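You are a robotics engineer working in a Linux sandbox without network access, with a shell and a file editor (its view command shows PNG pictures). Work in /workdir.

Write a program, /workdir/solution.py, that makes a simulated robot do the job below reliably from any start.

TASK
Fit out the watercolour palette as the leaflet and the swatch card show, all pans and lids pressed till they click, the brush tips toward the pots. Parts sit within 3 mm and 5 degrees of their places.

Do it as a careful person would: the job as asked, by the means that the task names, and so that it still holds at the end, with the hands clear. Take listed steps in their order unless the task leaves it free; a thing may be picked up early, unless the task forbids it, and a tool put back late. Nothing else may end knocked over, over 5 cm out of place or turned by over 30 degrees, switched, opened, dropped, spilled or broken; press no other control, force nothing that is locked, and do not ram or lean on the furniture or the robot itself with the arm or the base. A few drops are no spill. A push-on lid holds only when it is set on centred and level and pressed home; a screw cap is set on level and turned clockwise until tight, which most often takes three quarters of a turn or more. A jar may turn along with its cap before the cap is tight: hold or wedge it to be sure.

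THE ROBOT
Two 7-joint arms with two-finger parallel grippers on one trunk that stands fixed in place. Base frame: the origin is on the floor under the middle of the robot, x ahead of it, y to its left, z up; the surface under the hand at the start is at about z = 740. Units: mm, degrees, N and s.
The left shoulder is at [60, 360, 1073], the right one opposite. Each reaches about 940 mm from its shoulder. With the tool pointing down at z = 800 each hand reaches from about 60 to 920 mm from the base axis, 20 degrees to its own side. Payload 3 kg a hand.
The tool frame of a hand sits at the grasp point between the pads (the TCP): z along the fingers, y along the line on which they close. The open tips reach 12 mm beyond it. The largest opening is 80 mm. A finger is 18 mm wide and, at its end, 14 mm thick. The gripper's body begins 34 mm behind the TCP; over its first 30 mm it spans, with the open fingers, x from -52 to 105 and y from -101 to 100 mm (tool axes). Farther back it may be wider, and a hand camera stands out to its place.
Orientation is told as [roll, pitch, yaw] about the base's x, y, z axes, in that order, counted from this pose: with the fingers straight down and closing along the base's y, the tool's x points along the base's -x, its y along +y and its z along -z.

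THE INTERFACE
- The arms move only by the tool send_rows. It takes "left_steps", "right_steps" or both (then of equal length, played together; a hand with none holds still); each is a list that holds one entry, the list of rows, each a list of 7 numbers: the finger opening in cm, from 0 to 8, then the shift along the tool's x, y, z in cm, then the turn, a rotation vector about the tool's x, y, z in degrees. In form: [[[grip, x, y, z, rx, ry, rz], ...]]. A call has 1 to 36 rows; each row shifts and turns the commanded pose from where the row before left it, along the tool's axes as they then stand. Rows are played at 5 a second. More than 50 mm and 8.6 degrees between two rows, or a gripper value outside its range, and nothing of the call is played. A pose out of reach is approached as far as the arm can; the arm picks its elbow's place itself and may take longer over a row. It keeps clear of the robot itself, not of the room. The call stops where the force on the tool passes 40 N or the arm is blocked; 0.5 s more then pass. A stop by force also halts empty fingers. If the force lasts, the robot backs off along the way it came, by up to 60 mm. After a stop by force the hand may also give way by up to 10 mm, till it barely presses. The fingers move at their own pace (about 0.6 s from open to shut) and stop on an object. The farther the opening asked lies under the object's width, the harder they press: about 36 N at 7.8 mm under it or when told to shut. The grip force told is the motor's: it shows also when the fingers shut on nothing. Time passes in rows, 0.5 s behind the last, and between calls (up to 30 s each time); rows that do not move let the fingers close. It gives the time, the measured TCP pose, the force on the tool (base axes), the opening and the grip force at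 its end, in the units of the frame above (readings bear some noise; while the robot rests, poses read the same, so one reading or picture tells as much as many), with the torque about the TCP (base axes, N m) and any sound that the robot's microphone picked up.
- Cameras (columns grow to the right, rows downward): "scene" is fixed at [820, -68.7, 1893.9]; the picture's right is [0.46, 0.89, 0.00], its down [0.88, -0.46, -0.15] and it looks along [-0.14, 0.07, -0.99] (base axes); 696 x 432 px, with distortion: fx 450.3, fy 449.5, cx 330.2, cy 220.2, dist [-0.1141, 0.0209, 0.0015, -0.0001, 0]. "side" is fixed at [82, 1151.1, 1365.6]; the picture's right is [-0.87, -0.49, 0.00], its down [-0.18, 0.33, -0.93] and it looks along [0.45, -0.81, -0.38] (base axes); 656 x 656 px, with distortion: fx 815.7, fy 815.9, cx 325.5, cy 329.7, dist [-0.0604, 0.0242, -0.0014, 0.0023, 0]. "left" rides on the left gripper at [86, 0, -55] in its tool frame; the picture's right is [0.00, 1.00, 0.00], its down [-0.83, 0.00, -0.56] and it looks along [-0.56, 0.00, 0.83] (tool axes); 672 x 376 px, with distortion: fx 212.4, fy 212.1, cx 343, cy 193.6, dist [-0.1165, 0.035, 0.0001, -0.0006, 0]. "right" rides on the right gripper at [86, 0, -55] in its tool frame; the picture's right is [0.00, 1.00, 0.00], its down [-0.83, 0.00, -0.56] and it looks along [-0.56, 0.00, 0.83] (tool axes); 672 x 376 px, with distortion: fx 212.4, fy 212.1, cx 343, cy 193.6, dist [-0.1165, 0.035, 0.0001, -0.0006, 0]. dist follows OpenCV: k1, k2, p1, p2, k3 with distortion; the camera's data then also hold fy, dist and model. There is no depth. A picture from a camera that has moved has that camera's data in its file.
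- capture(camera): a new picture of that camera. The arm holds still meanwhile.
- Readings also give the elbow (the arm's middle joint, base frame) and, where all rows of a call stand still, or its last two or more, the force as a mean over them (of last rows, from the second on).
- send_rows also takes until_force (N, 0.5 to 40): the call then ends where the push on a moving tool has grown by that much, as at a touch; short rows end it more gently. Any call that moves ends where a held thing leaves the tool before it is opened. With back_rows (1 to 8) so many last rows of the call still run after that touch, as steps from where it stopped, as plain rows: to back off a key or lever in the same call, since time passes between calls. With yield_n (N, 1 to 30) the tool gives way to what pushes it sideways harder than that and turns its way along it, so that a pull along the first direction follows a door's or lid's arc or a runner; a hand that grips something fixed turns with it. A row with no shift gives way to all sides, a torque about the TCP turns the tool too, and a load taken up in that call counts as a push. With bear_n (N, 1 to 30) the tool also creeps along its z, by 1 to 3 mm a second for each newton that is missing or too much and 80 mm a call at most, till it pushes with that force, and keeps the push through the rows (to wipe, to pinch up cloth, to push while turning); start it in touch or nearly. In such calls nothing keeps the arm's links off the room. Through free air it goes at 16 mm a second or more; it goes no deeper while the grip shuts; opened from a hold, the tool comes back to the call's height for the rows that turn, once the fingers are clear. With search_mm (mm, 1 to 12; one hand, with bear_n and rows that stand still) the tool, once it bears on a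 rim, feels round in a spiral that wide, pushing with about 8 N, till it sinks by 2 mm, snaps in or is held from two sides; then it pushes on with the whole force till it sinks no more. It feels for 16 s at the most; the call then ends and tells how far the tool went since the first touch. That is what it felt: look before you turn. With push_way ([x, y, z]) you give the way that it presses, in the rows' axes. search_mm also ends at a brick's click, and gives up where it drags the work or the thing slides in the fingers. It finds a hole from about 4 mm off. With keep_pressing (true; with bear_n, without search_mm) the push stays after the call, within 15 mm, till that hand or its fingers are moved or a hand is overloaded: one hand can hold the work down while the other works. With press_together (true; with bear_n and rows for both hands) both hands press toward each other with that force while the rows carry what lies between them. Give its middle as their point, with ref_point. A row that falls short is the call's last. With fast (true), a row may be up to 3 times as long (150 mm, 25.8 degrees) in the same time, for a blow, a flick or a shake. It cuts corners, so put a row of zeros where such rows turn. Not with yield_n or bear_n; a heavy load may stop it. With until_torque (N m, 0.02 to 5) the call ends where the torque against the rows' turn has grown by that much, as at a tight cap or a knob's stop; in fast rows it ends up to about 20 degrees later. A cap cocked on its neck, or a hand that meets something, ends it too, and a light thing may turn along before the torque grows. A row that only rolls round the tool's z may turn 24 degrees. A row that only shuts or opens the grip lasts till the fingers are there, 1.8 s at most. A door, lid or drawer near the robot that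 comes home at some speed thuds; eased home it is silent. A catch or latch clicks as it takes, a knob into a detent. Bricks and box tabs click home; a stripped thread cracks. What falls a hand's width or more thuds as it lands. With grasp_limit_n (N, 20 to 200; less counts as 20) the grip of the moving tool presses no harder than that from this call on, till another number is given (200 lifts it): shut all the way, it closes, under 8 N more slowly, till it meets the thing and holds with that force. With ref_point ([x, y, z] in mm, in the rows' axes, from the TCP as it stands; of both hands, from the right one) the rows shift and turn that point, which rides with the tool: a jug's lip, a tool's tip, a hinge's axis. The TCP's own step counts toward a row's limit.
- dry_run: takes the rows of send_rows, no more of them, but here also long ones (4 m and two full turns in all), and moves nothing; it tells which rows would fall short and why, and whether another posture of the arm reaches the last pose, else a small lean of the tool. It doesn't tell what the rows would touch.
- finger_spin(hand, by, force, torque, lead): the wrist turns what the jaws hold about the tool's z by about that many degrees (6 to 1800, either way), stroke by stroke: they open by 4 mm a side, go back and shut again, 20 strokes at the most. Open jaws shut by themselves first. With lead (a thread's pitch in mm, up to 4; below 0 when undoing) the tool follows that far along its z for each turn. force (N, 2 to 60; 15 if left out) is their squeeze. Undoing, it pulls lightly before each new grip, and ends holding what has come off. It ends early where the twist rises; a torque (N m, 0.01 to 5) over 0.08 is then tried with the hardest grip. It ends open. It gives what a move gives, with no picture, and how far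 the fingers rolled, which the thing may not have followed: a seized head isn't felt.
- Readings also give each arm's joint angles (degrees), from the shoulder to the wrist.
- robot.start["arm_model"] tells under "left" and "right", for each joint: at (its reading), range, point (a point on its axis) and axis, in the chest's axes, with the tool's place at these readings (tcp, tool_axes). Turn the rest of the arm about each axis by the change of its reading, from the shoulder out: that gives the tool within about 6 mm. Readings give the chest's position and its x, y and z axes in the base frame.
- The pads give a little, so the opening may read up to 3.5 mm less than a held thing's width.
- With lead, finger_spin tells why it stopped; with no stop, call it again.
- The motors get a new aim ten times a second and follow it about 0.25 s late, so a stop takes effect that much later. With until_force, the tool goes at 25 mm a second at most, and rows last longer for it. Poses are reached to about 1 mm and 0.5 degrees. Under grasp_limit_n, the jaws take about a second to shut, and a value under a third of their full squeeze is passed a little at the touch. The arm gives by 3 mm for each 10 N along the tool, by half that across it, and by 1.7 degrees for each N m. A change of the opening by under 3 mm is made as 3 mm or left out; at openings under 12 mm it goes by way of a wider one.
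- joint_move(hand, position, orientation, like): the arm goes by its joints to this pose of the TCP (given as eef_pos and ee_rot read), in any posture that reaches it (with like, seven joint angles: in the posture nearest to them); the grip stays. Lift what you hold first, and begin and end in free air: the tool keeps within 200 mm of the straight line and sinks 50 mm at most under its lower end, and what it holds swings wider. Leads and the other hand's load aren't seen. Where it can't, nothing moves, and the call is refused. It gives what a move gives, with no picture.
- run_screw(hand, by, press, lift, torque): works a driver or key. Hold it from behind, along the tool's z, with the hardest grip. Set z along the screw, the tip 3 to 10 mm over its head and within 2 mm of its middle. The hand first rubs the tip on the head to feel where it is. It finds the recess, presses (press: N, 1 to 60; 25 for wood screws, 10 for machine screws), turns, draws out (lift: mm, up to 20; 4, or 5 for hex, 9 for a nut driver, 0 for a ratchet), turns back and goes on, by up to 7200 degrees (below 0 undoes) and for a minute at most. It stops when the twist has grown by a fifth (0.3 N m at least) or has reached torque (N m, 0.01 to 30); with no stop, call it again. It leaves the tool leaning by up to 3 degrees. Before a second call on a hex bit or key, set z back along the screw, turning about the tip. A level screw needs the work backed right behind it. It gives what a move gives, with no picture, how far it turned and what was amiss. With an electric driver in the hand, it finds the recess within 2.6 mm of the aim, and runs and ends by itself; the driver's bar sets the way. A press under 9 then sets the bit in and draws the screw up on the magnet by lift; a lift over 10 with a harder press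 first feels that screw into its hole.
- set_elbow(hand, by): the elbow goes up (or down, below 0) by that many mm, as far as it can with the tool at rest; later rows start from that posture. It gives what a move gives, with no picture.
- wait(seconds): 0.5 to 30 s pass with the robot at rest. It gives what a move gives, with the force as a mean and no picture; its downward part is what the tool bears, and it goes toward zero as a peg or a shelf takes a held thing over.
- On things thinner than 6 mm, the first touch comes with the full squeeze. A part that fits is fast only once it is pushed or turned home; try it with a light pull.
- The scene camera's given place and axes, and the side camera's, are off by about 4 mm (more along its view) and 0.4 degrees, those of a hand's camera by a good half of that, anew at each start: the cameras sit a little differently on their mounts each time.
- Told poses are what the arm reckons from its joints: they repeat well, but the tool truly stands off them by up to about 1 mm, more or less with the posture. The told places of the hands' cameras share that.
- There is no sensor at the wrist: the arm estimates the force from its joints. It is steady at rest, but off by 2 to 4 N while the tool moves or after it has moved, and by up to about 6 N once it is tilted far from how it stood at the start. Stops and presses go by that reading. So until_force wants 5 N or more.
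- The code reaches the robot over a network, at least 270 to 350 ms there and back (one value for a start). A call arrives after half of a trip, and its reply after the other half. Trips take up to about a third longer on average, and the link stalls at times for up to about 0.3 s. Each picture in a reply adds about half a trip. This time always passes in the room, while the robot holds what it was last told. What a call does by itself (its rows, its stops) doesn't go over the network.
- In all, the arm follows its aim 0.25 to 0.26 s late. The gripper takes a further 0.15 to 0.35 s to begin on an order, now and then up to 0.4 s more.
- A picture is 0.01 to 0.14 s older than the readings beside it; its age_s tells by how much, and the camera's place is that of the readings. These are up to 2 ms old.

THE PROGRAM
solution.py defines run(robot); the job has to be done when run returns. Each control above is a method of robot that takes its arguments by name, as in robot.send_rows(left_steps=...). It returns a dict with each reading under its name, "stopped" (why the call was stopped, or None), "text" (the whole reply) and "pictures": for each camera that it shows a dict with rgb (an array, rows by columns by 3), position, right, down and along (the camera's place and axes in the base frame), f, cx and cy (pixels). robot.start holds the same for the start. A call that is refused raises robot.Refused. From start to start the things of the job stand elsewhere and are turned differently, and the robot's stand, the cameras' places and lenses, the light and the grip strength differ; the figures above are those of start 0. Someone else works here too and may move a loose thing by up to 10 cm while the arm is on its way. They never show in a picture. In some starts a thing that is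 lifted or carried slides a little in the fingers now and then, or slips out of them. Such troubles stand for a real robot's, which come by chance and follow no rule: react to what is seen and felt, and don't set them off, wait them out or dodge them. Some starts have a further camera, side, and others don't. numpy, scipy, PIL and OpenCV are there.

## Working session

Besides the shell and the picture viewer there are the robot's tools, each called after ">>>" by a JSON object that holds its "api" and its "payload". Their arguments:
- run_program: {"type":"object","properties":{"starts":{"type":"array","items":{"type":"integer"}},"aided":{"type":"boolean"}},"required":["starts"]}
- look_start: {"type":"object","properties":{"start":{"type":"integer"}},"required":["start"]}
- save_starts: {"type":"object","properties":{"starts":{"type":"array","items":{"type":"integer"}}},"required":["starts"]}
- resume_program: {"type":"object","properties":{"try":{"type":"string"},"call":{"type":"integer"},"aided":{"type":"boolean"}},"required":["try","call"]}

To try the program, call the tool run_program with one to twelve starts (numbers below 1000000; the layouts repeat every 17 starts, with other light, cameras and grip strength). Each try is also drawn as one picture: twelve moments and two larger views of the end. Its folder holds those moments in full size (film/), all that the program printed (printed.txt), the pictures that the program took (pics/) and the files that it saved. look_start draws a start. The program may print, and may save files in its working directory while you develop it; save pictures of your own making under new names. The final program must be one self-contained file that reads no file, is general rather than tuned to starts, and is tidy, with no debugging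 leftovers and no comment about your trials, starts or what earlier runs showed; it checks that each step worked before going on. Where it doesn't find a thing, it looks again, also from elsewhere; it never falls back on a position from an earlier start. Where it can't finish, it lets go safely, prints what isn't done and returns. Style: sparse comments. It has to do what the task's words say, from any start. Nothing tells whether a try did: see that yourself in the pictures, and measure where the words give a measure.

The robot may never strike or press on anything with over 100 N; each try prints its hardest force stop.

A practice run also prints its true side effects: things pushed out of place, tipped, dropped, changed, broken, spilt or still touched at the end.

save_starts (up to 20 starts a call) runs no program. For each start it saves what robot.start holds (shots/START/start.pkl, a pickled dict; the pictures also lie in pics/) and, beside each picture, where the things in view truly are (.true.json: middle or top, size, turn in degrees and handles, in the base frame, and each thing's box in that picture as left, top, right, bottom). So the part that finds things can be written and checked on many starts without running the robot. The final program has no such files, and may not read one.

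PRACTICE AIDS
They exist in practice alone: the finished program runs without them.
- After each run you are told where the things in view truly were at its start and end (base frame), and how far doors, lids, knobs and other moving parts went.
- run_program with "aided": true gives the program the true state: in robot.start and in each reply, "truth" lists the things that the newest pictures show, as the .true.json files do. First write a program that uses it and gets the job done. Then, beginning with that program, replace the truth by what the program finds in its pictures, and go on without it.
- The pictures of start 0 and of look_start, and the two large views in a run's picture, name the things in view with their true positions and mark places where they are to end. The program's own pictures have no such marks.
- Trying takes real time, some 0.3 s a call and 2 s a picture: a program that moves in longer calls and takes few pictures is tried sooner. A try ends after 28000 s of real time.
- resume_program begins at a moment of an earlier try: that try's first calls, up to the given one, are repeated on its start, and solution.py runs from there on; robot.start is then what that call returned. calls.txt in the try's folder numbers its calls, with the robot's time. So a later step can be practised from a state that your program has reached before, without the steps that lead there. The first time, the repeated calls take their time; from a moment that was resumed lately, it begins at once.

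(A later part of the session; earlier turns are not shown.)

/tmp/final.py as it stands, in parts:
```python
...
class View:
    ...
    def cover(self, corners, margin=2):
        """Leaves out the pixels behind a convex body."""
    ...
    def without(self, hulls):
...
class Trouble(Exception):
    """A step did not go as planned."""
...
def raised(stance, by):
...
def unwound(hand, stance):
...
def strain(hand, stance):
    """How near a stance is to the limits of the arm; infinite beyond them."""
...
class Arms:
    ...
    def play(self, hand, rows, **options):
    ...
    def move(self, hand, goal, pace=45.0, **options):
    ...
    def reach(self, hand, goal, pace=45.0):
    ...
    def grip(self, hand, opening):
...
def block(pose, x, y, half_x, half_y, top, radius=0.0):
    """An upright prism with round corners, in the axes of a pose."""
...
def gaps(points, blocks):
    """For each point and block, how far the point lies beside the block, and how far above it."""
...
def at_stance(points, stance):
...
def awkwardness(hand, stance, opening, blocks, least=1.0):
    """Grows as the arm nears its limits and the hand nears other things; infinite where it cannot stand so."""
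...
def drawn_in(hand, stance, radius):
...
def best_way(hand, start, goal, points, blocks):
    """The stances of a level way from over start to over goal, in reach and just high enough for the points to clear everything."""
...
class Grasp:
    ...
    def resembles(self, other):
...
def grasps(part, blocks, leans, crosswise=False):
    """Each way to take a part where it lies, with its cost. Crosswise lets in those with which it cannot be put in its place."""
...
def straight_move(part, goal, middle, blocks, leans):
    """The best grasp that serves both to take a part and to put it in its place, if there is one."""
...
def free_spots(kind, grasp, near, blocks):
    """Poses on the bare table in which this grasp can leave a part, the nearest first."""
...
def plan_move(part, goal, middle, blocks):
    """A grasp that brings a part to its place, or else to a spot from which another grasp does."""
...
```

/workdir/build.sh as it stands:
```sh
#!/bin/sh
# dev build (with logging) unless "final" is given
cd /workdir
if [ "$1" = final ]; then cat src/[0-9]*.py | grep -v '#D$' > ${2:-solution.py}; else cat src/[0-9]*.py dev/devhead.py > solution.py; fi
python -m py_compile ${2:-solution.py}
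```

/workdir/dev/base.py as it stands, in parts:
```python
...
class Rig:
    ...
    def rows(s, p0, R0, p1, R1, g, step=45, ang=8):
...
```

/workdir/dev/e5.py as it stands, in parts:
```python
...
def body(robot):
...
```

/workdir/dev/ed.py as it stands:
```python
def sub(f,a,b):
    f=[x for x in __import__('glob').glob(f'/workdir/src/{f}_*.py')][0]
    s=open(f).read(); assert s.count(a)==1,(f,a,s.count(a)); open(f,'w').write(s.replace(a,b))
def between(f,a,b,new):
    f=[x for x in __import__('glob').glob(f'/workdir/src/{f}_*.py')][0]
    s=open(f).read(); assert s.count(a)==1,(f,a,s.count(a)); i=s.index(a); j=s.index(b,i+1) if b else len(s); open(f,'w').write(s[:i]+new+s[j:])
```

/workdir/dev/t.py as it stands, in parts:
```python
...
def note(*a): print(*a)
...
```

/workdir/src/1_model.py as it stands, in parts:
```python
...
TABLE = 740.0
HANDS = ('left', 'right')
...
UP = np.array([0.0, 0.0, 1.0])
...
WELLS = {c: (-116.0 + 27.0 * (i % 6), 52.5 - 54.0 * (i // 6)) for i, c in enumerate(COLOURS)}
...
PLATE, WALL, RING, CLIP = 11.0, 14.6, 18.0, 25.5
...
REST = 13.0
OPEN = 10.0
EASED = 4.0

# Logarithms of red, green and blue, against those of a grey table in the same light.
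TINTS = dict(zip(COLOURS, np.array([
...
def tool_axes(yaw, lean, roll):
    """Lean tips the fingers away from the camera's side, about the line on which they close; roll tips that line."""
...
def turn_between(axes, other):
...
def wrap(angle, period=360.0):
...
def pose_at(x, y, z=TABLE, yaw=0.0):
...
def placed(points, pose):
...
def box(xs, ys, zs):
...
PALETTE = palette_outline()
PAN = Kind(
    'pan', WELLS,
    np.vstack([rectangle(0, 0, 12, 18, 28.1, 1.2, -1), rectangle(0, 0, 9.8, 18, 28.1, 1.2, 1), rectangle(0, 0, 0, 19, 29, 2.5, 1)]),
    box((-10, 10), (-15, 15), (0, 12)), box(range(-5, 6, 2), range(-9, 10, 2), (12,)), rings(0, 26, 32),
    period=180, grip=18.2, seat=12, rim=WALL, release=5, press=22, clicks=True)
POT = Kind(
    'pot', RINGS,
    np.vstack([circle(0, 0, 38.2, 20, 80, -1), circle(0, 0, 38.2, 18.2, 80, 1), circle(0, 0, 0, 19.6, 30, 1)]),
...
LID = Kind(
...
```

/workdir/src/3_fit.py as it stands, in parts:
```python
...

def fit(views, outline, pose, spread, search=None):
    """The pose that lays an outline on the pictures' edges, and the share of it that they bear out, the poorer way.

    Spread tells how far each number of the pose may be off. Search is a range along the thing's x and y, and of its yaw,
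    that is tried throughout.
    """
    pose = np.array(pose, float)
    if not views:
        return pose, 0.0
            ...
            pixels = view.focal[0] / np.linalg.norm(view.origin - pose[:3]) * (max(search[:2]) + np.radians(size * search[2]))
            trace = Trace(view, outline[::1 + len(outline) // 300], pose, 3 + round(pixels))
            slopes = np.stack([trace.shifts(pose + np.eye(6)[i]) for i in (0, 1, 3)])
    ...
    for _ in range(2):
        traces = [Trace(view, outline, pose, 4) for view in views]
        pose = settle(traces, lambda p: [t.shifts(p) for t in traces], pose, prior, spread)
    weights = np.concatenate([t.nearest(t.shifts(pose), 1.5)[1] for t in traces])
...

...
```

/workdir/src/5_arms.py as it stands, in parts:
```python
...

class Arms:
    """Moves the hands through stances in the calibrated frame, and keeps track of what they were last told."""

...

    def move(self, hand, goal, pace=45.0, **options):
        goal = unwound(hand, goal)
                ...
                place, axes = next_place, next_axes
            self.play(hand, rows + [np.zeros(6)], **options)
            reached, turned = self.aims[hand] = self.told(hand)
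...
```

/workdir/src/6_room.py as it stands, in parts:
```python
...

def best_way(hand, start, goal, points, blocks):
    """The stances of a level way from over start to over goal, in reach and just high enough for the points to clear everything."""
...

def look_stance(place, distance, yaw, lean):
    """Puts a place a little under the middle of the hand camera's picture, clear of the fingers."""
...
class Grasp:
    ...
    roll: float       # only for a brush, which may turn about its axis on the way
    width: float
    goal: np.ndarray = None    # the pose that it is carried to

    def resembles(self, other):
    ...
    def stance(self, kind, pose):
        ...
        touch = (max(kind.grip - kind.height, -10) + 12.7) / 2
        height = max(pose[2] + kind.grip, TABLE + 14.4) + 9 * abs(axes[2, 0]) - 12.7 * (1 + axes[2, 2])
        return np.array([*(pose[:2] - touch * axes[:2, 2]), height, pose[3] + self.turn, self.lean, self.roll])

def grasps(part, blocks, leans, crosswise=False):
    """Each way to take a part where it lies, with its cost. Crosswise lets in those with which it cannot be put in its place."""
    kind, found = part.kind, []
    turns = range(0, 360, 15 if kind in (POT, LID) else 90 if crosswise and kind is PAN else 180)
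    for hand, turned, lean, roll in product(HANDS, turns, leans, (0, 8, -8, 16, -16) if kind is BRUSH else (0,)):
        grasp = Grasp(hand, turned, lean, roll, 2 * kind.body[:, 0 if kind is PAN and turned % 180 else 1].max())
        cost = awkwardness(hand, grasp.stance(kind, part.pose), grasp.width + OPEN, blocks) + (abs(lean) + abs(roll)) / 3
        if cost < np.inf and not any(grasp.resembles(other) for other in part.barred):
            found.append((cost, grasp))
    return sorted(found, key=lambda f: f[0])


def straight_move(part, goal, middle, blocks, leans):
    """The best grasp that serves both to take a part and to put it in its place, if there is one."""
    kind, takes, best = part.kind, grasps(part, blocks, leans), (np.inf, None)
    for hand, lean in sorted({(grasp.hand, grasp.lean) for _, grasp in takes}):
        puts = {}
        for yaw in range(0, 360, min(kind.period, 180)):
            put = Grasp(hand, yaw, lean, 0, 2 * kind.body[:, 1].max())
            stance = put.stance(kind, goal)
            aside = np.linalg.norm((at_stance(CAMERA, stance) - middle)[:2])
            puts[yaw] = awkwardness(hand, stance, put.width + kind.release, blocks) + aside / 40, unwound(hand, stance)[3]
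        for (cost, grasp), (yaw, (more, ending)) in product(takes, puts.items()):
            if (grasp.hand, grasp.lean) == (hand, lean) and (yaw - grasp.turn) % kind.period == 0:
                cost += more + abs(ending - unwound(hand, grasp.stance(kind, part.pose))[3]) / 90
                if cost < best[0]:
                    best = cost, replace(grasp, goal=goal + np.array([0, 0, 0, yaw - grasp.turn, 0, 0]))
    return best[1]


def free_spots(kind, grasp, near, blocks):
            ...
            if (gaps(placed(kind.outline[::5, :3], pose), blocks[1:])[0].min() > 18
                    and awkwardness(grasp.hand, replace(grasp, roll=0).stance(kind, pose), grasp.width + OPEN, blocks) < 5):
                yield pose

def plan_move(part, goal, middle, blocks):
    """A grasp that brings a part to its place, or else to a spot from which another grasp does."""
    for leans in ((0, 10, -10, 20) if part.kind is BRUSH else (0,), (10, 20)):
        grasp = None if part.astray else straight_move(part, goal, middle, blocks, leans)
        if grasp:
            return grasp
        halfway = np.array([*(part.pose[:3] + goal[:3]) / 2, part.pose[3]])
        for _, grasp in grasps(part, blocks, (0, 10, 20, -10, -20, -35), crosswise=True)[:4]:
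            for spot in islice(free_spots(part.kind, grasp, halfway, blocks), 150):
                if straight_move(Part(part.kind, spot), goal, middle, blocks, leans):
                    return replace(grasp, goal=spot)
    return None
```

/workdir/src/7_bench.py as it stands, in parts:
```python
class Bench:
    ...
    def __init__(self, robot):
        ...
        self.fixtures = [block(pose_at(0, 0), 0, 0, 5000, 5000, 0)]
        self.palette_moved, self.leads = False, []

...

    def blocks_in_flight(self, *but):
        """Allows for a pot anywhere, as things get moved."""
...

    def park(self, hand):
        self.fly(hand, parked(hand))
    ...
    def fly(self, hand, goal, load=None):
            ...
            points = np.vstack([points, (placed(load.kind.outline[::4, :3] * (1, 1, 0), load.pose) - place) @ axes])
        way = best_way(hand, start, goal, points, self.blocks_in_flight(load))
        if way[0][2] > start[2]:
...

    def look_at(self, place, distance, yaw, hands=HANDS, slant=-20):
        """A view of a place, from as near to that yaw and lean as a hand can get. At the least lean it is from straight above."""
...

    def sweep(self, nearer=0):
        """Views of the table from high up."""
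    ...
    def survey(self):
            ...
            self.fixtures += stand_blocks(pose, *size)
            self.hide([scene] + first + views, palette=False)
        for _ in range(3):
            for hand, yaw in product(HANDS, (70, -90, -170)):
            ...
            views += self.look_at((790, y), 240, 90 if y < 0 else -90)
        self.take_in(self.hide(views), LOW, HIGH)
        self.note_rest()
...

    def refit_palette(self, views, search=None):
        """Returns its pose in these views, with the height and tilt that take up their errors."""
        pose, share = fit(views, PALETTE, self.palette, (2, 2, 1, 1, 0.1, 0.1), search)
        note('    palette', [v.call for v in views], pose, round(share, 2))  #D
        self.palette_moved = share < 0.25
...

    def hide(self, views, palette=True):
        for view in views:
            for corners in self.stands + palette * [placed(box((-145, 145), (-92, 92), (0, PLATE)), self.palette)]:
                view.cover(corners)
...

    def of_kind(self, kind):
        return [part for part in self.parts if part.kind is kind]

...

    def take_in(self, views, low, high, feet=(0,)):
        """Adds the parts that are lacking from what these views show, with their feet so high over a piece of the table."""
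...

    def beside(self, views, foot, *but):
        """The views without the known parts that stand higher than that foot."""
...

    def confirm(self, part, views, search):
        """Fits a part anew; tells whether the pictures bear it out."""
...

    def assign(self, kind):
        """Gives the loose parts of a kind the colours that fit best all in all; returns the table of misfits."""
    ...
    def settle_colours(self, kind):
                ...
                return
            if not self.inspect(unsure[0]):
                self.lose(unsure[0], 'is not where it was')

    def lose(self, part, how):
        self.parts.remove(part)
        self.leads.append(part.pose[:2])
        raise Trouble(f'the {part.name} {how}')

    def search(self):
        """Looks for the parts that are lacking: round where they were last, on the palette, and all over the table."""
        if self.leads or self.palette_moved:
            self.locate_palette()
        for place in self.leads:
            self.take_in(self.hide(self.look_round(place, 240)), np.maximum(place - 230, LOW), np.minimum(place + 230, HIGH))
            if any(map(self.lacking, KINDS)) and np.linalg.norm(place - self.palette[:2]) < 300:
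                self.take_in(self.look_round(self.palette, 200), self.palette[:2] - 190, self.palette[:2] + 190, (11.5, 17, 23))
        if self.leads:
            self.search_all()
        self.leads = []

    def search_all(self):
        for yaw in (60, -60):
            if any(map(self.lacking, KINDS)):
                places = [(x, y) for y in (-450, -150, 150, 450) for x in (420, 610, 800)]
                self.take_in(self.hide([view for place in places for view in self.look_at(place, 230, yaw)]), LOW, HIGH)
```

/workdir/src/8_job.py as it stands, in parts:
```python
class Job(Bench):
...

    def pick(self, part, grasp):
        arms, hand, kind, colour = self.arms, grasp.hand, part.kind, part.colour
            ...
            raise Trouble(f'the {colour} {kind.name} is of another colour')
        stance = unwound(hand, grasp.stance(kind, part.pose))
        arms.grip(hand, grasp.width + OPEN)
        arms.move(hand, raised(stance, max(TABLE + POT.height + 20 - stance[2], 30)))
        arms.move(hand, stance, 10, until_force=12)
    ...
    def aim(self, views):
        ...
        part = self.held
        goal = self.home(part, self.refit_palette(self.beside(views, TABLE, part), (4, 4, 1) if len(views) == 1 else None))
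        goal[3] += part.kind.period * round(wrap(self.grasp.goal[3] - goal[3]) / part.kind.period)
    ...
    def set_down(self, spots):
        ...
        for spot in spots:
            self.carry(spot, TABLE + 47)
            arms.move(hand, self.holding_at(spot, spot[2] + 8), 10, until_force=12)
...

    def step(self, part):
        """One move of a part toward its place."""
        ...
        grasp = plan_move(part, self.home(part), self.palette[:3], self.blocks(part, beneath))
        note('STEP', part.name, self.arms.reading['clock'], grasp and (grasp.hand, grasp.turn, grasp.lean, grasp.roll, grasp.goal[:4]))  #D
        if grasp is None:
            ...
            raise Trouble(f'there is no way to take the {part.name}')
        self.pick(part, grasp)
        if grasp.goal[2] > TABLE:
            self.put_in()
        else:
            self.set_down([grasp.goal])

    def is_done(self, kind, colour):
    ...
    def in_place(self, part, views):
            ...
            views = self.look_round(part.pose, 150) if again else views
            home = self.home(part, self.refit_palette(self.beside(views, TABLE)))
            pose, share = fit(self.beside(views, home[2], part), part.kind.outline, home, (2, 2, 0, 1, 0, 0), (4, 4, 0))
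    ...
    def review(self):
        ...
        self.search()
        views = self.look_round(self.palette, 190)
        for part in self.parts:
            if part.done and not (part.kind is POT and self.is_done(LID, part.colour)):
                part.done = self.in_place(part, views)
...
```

```bash
cd /workdir; cat > /tmp/e.py <<'E'
exec(open('/workdir/dev/ed.py').read())
# ---- fit
sub(3,"def fit(views, outline, pose, spread, search=None):","def fit(views, outline, pose, spread, search=None, also=()):")
sub(3,"    that is tried throughout.\n","    that is tried throughout. Also lists further pairs of a view and an outline.\n")
sub(3,"""    pose = np.array(pose, float)
    if not views:""","""    pose, pairs = np.array(pose, float), [(view, outline) for view in views] + list(also)
    if not pairs:""")
sub(3,"""        for view in views:
            pixels = view.focal""","""        for view, rows in pairs:
            pixels = view.focal""")
sub(3,"Trace(view, outline[::1 + len(outline) // 300], pose","Trace(view, rows[::1 + len(rows) // 300], pose")
sub(3,"""        traces = [Trace(view, outline, pose, 4) for view in views]
        pose = settle""","""        traces = [Trace(view, rows, pose, 4) for view, rows in pairs]
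        pose = settle""")
# ---- arms
between(5,"    def move(self, hand, goal","            self.play(hand, rows + [np.zeros(6)]","""    def move(self, hand, goal, pace=45.0, via=(), **options):
        goal = unwound(hand, goal)
        for between in (via, ()):
            (place, axes), rows = self.aims[hand], []
            for stance in even_steps([self.stance(hand, aimed=True), *between, goal], pace):
                next_place, next_axes = stance[:3] - self.mounts[hand][6:], tool_axes(*stance[3:])
                rows.append([*(axes.T @ (next_place - place) / 10), *turn_between(axes, next_axes)])
                place, axes = next_place, next_axes
""")
sub(5,"""class Arms:
""","""def even_steps(stances, pace):
    \"\"\"Stances along a way, as far apart as one row may go.\"\"\"
    steps = np.diff(stances, axis=0)
    marks = np.cumsum([0, *np.maximum(np.linalg.norm(steps[:, :3], axis=1) / pace, np.linalg.norm(steps[:, 3:], axis=1) / 7.8)])
    wanted = np.linspace(0, marks[-1], int(marks[-1]) + 2)[1:]
    return np.stack([np.interp(wanted, marks, column) for column in np.transpose(stances)], 1)


class Arms:
""")
# ---- room
between(6,"def best_way(","def look_stance","""def best_way(hand, start, goal, points, blocks, lowest):
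    \"\"\"The stances of a way from over start to over goal, in reach and just high enough for the points to clear everything.\"\"\"
    ways = []
    for radius, detour in ((np.inf, 0), (680, 20), (600, 30), (520, 40)):
        corners = np.array([start, drawn_in(hand, start, radius), drawn_in(hand, goal, radius), goal]) * (1, 1, 0, 1, 1, 1)
        stances, needs = np.vstack([corners[0], even_steps(corners, 15)]), []
        for stance in stances:
            beside, above = gaps(at_stance(points, stance), blocks)
            needs.append(max(8 - above[beside < 14].min(), lowest))
        needs[0], needs[-1] = max(needs[0], start[2]), max(needs[-1], goal[2])
        apart = np.abs(np.arange(len(needs))[:, None] - np.arange(len(needs)))
        stances[:, 2] = (needs - 12 * np.maximum(apart - 1, 0)).max(1)
        ways.append((stances[:, 2].max() + detour + 100 * sum(strain(hand, stance) == np.inf for stance in stances), stances))
    return min(ways, key=lambda way: way[0])[1]


""")
sub(6,"""    width: float
""","""    width: float
    gap: float = OPEN          # how much wider the fingers open for it
""")
between(6,"def grasps(","def straight_move","""def grasps(part, blocks, leans, crosswise=False):
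    \"\"\"Each way to take a part where it lies, with its cost. Crosswise lets in those with which it cannot be put in its place.\"\"\"
    kind, found = part.kind, []
    turns = range(0, 360, 15 if kind in (POT, LID) else 90 if crosswise and kind.period == 180 else 180)
    cramped = product((OPEN, 5), (0, 3)) if part.astray else [(OPEN, 0)]
    for hand, turned, lean, roll, (gap, higher) in product(HANDS, turns, leans, (0, 8, -8, 16, -16) if kind is BRUSH else (0,), cramped):
        grasp = Grasp(hand, turned, lean, roll, 2 * kind.body[:, 0 if kind.period == 180 and turned % 180 else 1].max(), gap, higher)
        cost = awkwardness(hand, grasp.stance(kind, part.pose), grasp.width + gap, blocks)
        if cost < np.inf and not any(grasp.resembles(other) for other in part.barred):
            found.append((cost + (abs(lean) + abs(roll)) / 3 + OPEN - gap + 2 * higher, grasp))
    return sorted(found, key=lambda f: f[0])


def rolling_stance(pose, turned, lean, height):
    \"\"\"The fingertips hold a pan by its ends, with its middle at that height over the table.\"\"\"
    return np.array([*(pose[:3] + UP * height - 17 * tool_axes(pose[3] + turned, lean, 0)[:, 2]), pose[3] + turned, lean, 0])


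def rolling_grasp(part, blocks):
    \"\"\"The grasp with which a tumbled pan can best be rolled over where it lies, if there is one.\"\"\"
    options = []
    for hand, turned in product(HANDS, (0, 180)):
        stances = [rolling_stance(part.pose, turned, lean, height) for lean, height in zip(ROLLING, (8, 14))]
        cost = sum(awkwardness(hand, stance, 30 + OPEN, blocks[1:], 6) for stance in stances)
        options.append((cost + abs(wrap(part.pose[3] + turned)) / 90, Grasp(hand, turned, ROLLING[0], 0, 30)))
    cost, grasp = min(options, key=lambda option: option[0])
    return grasp if cost < 4 else None


""")
sub(6,"""    gap: float = OPEN          # how much wider the fingers open for it
""","""    gap: float = OPEN          # how much wider the fingers open for it
    higher: float = 0.0
""")
sub(6,"max(pose[2] + kind.grip, TABLE + 14.4)","max(pose[2] + kind.grip + self.higher, TABLE + 14.4)")
between(6,"def plan_move(",None,'''def plan_move(part, goal, middle, blocks):
    """A grasp that brings a part to its place or rolls it over, or else takes it to a spot from which another grasp does."""
    def last_move(part):
        return rolling_grasp(part, blocks) if part.kind.quarters else straight_move(part, goal, middle, blocks, leans)

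    for leans in ((0, 10, -10, 20) if part.kind is BRUSH else (0,), (10, 20)):
        grasp = None if part.astray else last_move(part)
        if grasp:
            return grasp
        halfway = np.array([*(part.pose[:3] + goal[:3]) / 2, part.pose[3]])
        for _, grasp in grasps(part, blocks, (0, 10, 20, -10, -20, -35), crosswise=True)[:4]:
            for spot in islice(free_spots(part.kind, grasp, halfway, blocks), 400 if part.kind.quarters else 150):
                if last_move(Part(part.kind, spot)):
                    return replace(grasp, goal=spot)
    return None
''')
sub(6,"replace(grasp, roll=0).stance","replace(grasp, roll=0, higher=0).stance")
sub(1,"""EASED = 4.0
""","""EASED = 4.0
ROLLING = (-48.0, 30.0)
""")
# ---- bench
sub(7,"self.palette_moved, self.leads = False, []","self.palette_moved, self.leads, self.phantoms = False, [], []")
between(7,"    def blocks_in_flight","    def park","""    def blocks_in_flight(self, load=None):
        \"\"\"Things get moved, so an empty hand allows for a pot anywhere. A load is kept lower, lest it fall far.\"\"\"
        return np.vstack([self.blocks(load), block(pose_at(0, 0), 0, 0, 5000, 5000, RING if load else POT.height)])

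""")
between(7,"        way = best_way(","    def look_at","""        way = best_way(hand, start, goal, points, self.blocks_in_flight(load), TABLE if load else goal[2])
        if np.abs(goal - start)[[0, 1, 3, 4, 5]].max() > 1:
            arms.reach(hand, way[0], 25)
            arms.move(hand, way[-1], 35 if load else 48, way[1:-1])
        arms.reach(hand, goal, 25)

""")
between(7,"    def refit_palette","        note('    palette'","""    def fit_palette(self, views, search=None):
        \"\"\"Its pose in these views, with the height and tilt that take up their errors. Pans stand in for the wells they hide.\"\"\"
        pans = [part for part in self.of_kind(PAN) if part.done]
        tops = [PAN.outline[PAN.outline[:, 2] > 0][::2] + (*WELLS[pan.colour], PLATE, 0, 0, 0, 0, 0) for pan in pans]
        also = [(view, np.vstack(tops)) for view in self.beside(views, TABLE, *pans) if pans]
        return fit(self.beside(views, TABLE), PALETTE, self.palette, (2, 2, 1, 1, 0.1, 0.1), search, also)

    def refit_palette(self, views, search=None):
        pose, share = self.fit_palette(views, search)
""")
sub(7,"return [part for part in self.parts if part.kind is kind]","return [part for part in self.parts if part.kind.name == kind.name]")
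between(7,"    def take_in(self","    def beside(","""    def wanted(self, kind):
        return np.array([self.find(kind, colour) is None for colour in kind.places])

    def take_in(self, views, low, high, fallen=False):
        \"\"\"Adds the lacking parts that these views show on a piece of the table; fallen ones may lie anyhow, and on anything.\"\"\"
        views = [view.without(self.stands) for view in views]
        palette = placed(box((-145, 145), (-92, 92), (0, PLATE)), self.palette)
        for sure in (True, False):
            for kind in filter(self.lacking, (BRUSH, POT, LID, PAN)):
                ways = [(kind, 0)] + [(kind, REST)] * (kind is BRUSH) + [(kind, foot) for foot in (6, 11, 15, 19, 24) if fallen]
                ways += [(way, foot) for way in (PAN_FACE_DOWN, PAN_ON_SIDE) for foot in (0, 11) if fallen and kind is PAN]
                found = []
                for way, foot in ways if not (sure and fallen) else ():
                    clear = self.beside([view.without([] if foot % REST else [palette]) for view in views], TABLE + foot)
                    found += sightings(clear, way, low, high, TABLE + foot, self.wanted(kind))
                self.choose(kind, found, sure)

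    def choose(self, kind, found, sure):
        \"\"\"Takes on the sure sightings, or else those that a close look bears out.\"\"\"
        found = [(score - 0.3 * any(np.linalg.norm(part.pose[:2] - place) < 12 for place in self.phantoms), part)
                 for score, part in found if self.is_borne(part)]
        for _ in range(self.lacking(kind) + 5):
            found = [(score, part) for score, part in found if score > (0.85 if sure else 0.4) and not self.clashes(part)]
            if not found or not self.lacking(kind):
                break
            found.sort(key=lambda f: -f[0])
            part = found[0][1]
            note('  seen', kind.name, part.kind.quarters, part.pose[:4], round(float(found[0][0]), 2), part.dbg, self.lacking(kind))  #D
            rivals = [other for _, other in found if np.linalg.norm(other.pose[:2] - part.pose[:2]) < 12]
            found = [f for f in found if f[1] not in rivals]
            part = part if sure else self.identify(rivals)
            if part and not self.clashes(part):
                self.parts.append(part)
        self.assign(kind)

    def identify(self, rivals):
        \"\"\"Looks closely at a doubtful thing; returns the best of its rival readings, if any holds.\"\"\"
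        place, wanted = rivals[0].pose[:2], self.wanted(rivals[0].kind)
        views = self.look_closely(place)
        scores = [self.confirm(part, views, 4, 0.42) - 0.05 * part.misfits()[wanted].min() for part in rivals]
        part = rivals[np.argmax(scores)]
        note('  identified', part.kind.quarters, part.pose, np.round(scores, 2), np.round(part.misfits()[wanted].min(), 2))  #D
        if max(scores) > 0.25:
            part.inspected = True
            return part
        self.phantoms.append(place)
        return None

    def is_borne(self, part):
        \"\"\"Something lies under it that is as high as its foot.\"\"\"
        blocks = self.blocks()
        under = gaps(placed(part.kind.outline[::4, :3], part.pose), blocks)[0].min(0) < 0
        return not part.astray or part.pose[2] < blocks[under, 6].max() + 4

    def clashes(self, part):
        return any(overlap(part, other) > 20 and other.hull()[:, 2].max() > part.pose[2] + 9 for other in self.parts)

""")
between(7,"    def confirm(self","    def assign(","""    def confirm(self, part, views, search, least=0.3):
        \"\"\"Fits a part anew. Returns the share of its outline that the pictures bear out, or 0 where that is too little.\"\"\"
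        turning = 0 if part.kind in (POT, LID) else 4
        views = self.beside(views, part.pose[2], part)
        loose = part.astray and len(views) > 1
        pose, share = fit(views, part.kind.outline, part.pose, (2, 2, 4 * loose, turning, 8 * loose, 8 * loose), (search, search, turning))
        note('    confirm', part.name, [v.call for v in views], pose, 'moved', (pose - part.pose)[:4], round(share, 2))  #D
        if share < least:
            return 0
        part.pose = pose
        for view in views:
            note_colour(part, view)
        return share

""")
sub(7,"""            if not self.inspect(unsure[0]):
                self.lose(unsure[0], 'is not where it was')""","""            unsure[0].inspected = True
            if not self.confirm(unsure[0], self.look_round(unsure[0].pose, 150), 4):
                self.lose(unsure[0], 'is not where it was')""")
sub(7,"""    def sweep(self""","""    def look_closely(self, place):
        \"\"\"From above, and slantwise from two sides, which tells heights.\"\"\"
        return [view for yaw, slant in ((-70, 10), (0, -20), (70, 10)) for view in self.look_at(place, 160, yaw, slant=slant)]

    def sweep(self""")
between(7,"    def search(self",None,'''    def search(self):
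        """Looks for the parts that are lacking: round where they were last, then all over the table."""
        if self.leads or self.palette_moved:
            self.locate_palette()
        for place in self.leads:
            if any(map(self.lacking, KINDS)):
                self.take_in(self.look_round(place, 220), np.maximum(place - 170, LOW), np.minimum(place + 170, HIGH), fallen=True)
        if self.leads:
            self.search_all(fallen=True)
        self.leads = []

    def search_all(self, fallen=False):
        for x, y in product((420, 610, 800), (-450, -150, 150, 450)):
            if any(map(self.lacking, KINDS)):
                self.take_in(self.look_round((x, y), 230), (x - 130, y - 180), (x + 130, y + 180), fallen)
''')
between(7,"    def hide(self","    def of_kind","")
sub(7,"""            self.hide([scene] + first + views, palette=False)
""","""            for view in (scene, *first, *views):
                view.cover(self.stands[-1])
""")
sub(7,"self.take_in(self.hide(views), LOW, HIGH)","self.take_in(views, LOW, HIGH)")
# ---- job
sub(8,"arms.grip(hand, grasp.width + OPEN)\n        arms.move(hand, raised(stance","arms.grip(hand, grasp.width + grasp.gap)\n        arms.move(hand, raised(stance")
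sub(8,"self.refit_palette(self.beside(views, TABLE, part), (4, 4, 1)","self.refit_palette(views, (4, 4, 1)")
sub(8,"self.refit_palette(self.beside(views, TABLE)))","self.fit_palette(views)[0])")
sub(8,"""        views = self.look_round(self.palette, 190)
""","""        views = self.look_round(self.palette, 190)
        self.refit_palette(views)
""")
sub(8,"< 2.4:","< 2.1:")
sub(8,"self.carry(spot, TABLE + 47)","self.carry(spot, TABLE + 26)")
sub(8,"""        self.pick(part, grasp)
        if grasp.goal[2] > TABLE:
            self.put_in()
        else:
            self.set_down([grasp.goal])
""","""        if grasp.goal is None:
            self.roll_over(part, grasp)
        elif grasp.goal[2] > TABLE:
            self.pick(part, grasp)
            self.put_in()
        else:
            self.pick(part, grasp)
            self.set_down([grasp.goal])
""")
sub(8,"""    def step(self, part):""","""    def roll_over(self, part, grasp):
        \"\"\"Rolls a tumbled pan over by quarter turns, each with a new grip. How it lies then is left to be seen.\"\"\"
        arms, hand, (first, last) = self.arms, grasp.hand, ROLLING
        self.hover(part, replace(grasp, lean=0))
        self.forget(part)
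        arms.grip(hand, grasp.width + OPEN)
        self.travel(hand, rolling_stance(part.pose, grasp.turn, first, 50))
        try:
            for height in (6, 10)[-part.kind.quarters:]:
                arms.move(hand, rolling_stance(part.pose, grasp.turn, first, height + 8), 10, until_force=12)
                arms.move(hand, rolling_stance(part.pose, grasp.turn, first, height), 10, until_force=12)
                arms.grip(hand, 0)
                for lean, middle in ((first, 22), (last, 24), (last, 19 - height)):
                    arms.move(hand, rolling_stance(part.pose, grasp.turn, lean, middle), 15)
                arms.grip(hand, grasp.width + OPEN)
        finally:
            arms.grip(hand, grasp.width + OPEN)

    def step(self, part):""")
between(8,"    def pick(self, part, grasp):","        stance = unwound(hand, grasp.stance(kind, part.pose))","""    def hover(self, part, grasp):
        \"\"\"Makes sure from right above that a part is still there, and is the one that is meant.\"\"\"
        colour = part.colour
        self.travel(grasp.hand, raised(grasp.stance(part.kind, part.pose), 85))
        if not self.confirm(part, [self.arms.view(grasp.hand)], 5):
            self.lose(part, 'is not where it was')
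        self.assign(part.kind)
        if part.colour != colour:
            part.barred.clear()
            raise Trouble(f'the {colour} {part.kind.name} is of another colour')

    def pick(self, part, grasp):
        arms, hand, kind = self.arms, grasp.hand, part.kind
        part.barred.append(grasp)
        self.hover(part, grasp)
""")
sub(7,"""    def lose(self, part, how):
        self.parts.remove(part)
        self.leads.append(part.pose[:2])
""","""    def forget(self, part):
        self.parts.remove(part)
        self.leads.append(part.pose[:2])

    def lose(self, part, how):
        self.forget(part)
""")
sub(8,"grasp.roll, grasp.goal[:4]))","grasp.roll, grasp.gap, grasp.higher, part.kind.quarters, grasp.goal is not None and grasp.goal[:4]))")
E
python /tmp/e.py; ./build.sh
```

```text
(no output)
```

```bash
cd /workdir && ls && wc -l src/*.py && cat build.sh && ls runs | tail -20
```

```text
__pycache__
build.sh
dev
pics
runs
shots
solution.py
src
start0
v
  210 src/1_model.py
  131 src/2_view.py
  117 src/3_fit.py
  142 src/4_find.py
  157 src/5_arms.py
  183 src/6_room.py
  288 src/7_bench.py
  307 src/8_job.py
 1535 total
#!/bin/sh
# dev build (with logging) unless "final" is given
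cd /workdir
if [ "$1" = final ]; then cat src/[0-9]*.py | grep -v '#D$' > ${2:-solution.py}; else cat src/[0-9]*.py dev/devhead.py > solution.py; fi
python -m py_compile ${2:-solution.py}
005_start12
005_start13
005_start14
005_start15
005_start16
006_start0
007_start0
008_start0
009_start0
010_start0
011_start0
011_start5
012_start0
013_start5
013_start6
014_start18
014_start19
014_start20
015_start0
015_start19
```

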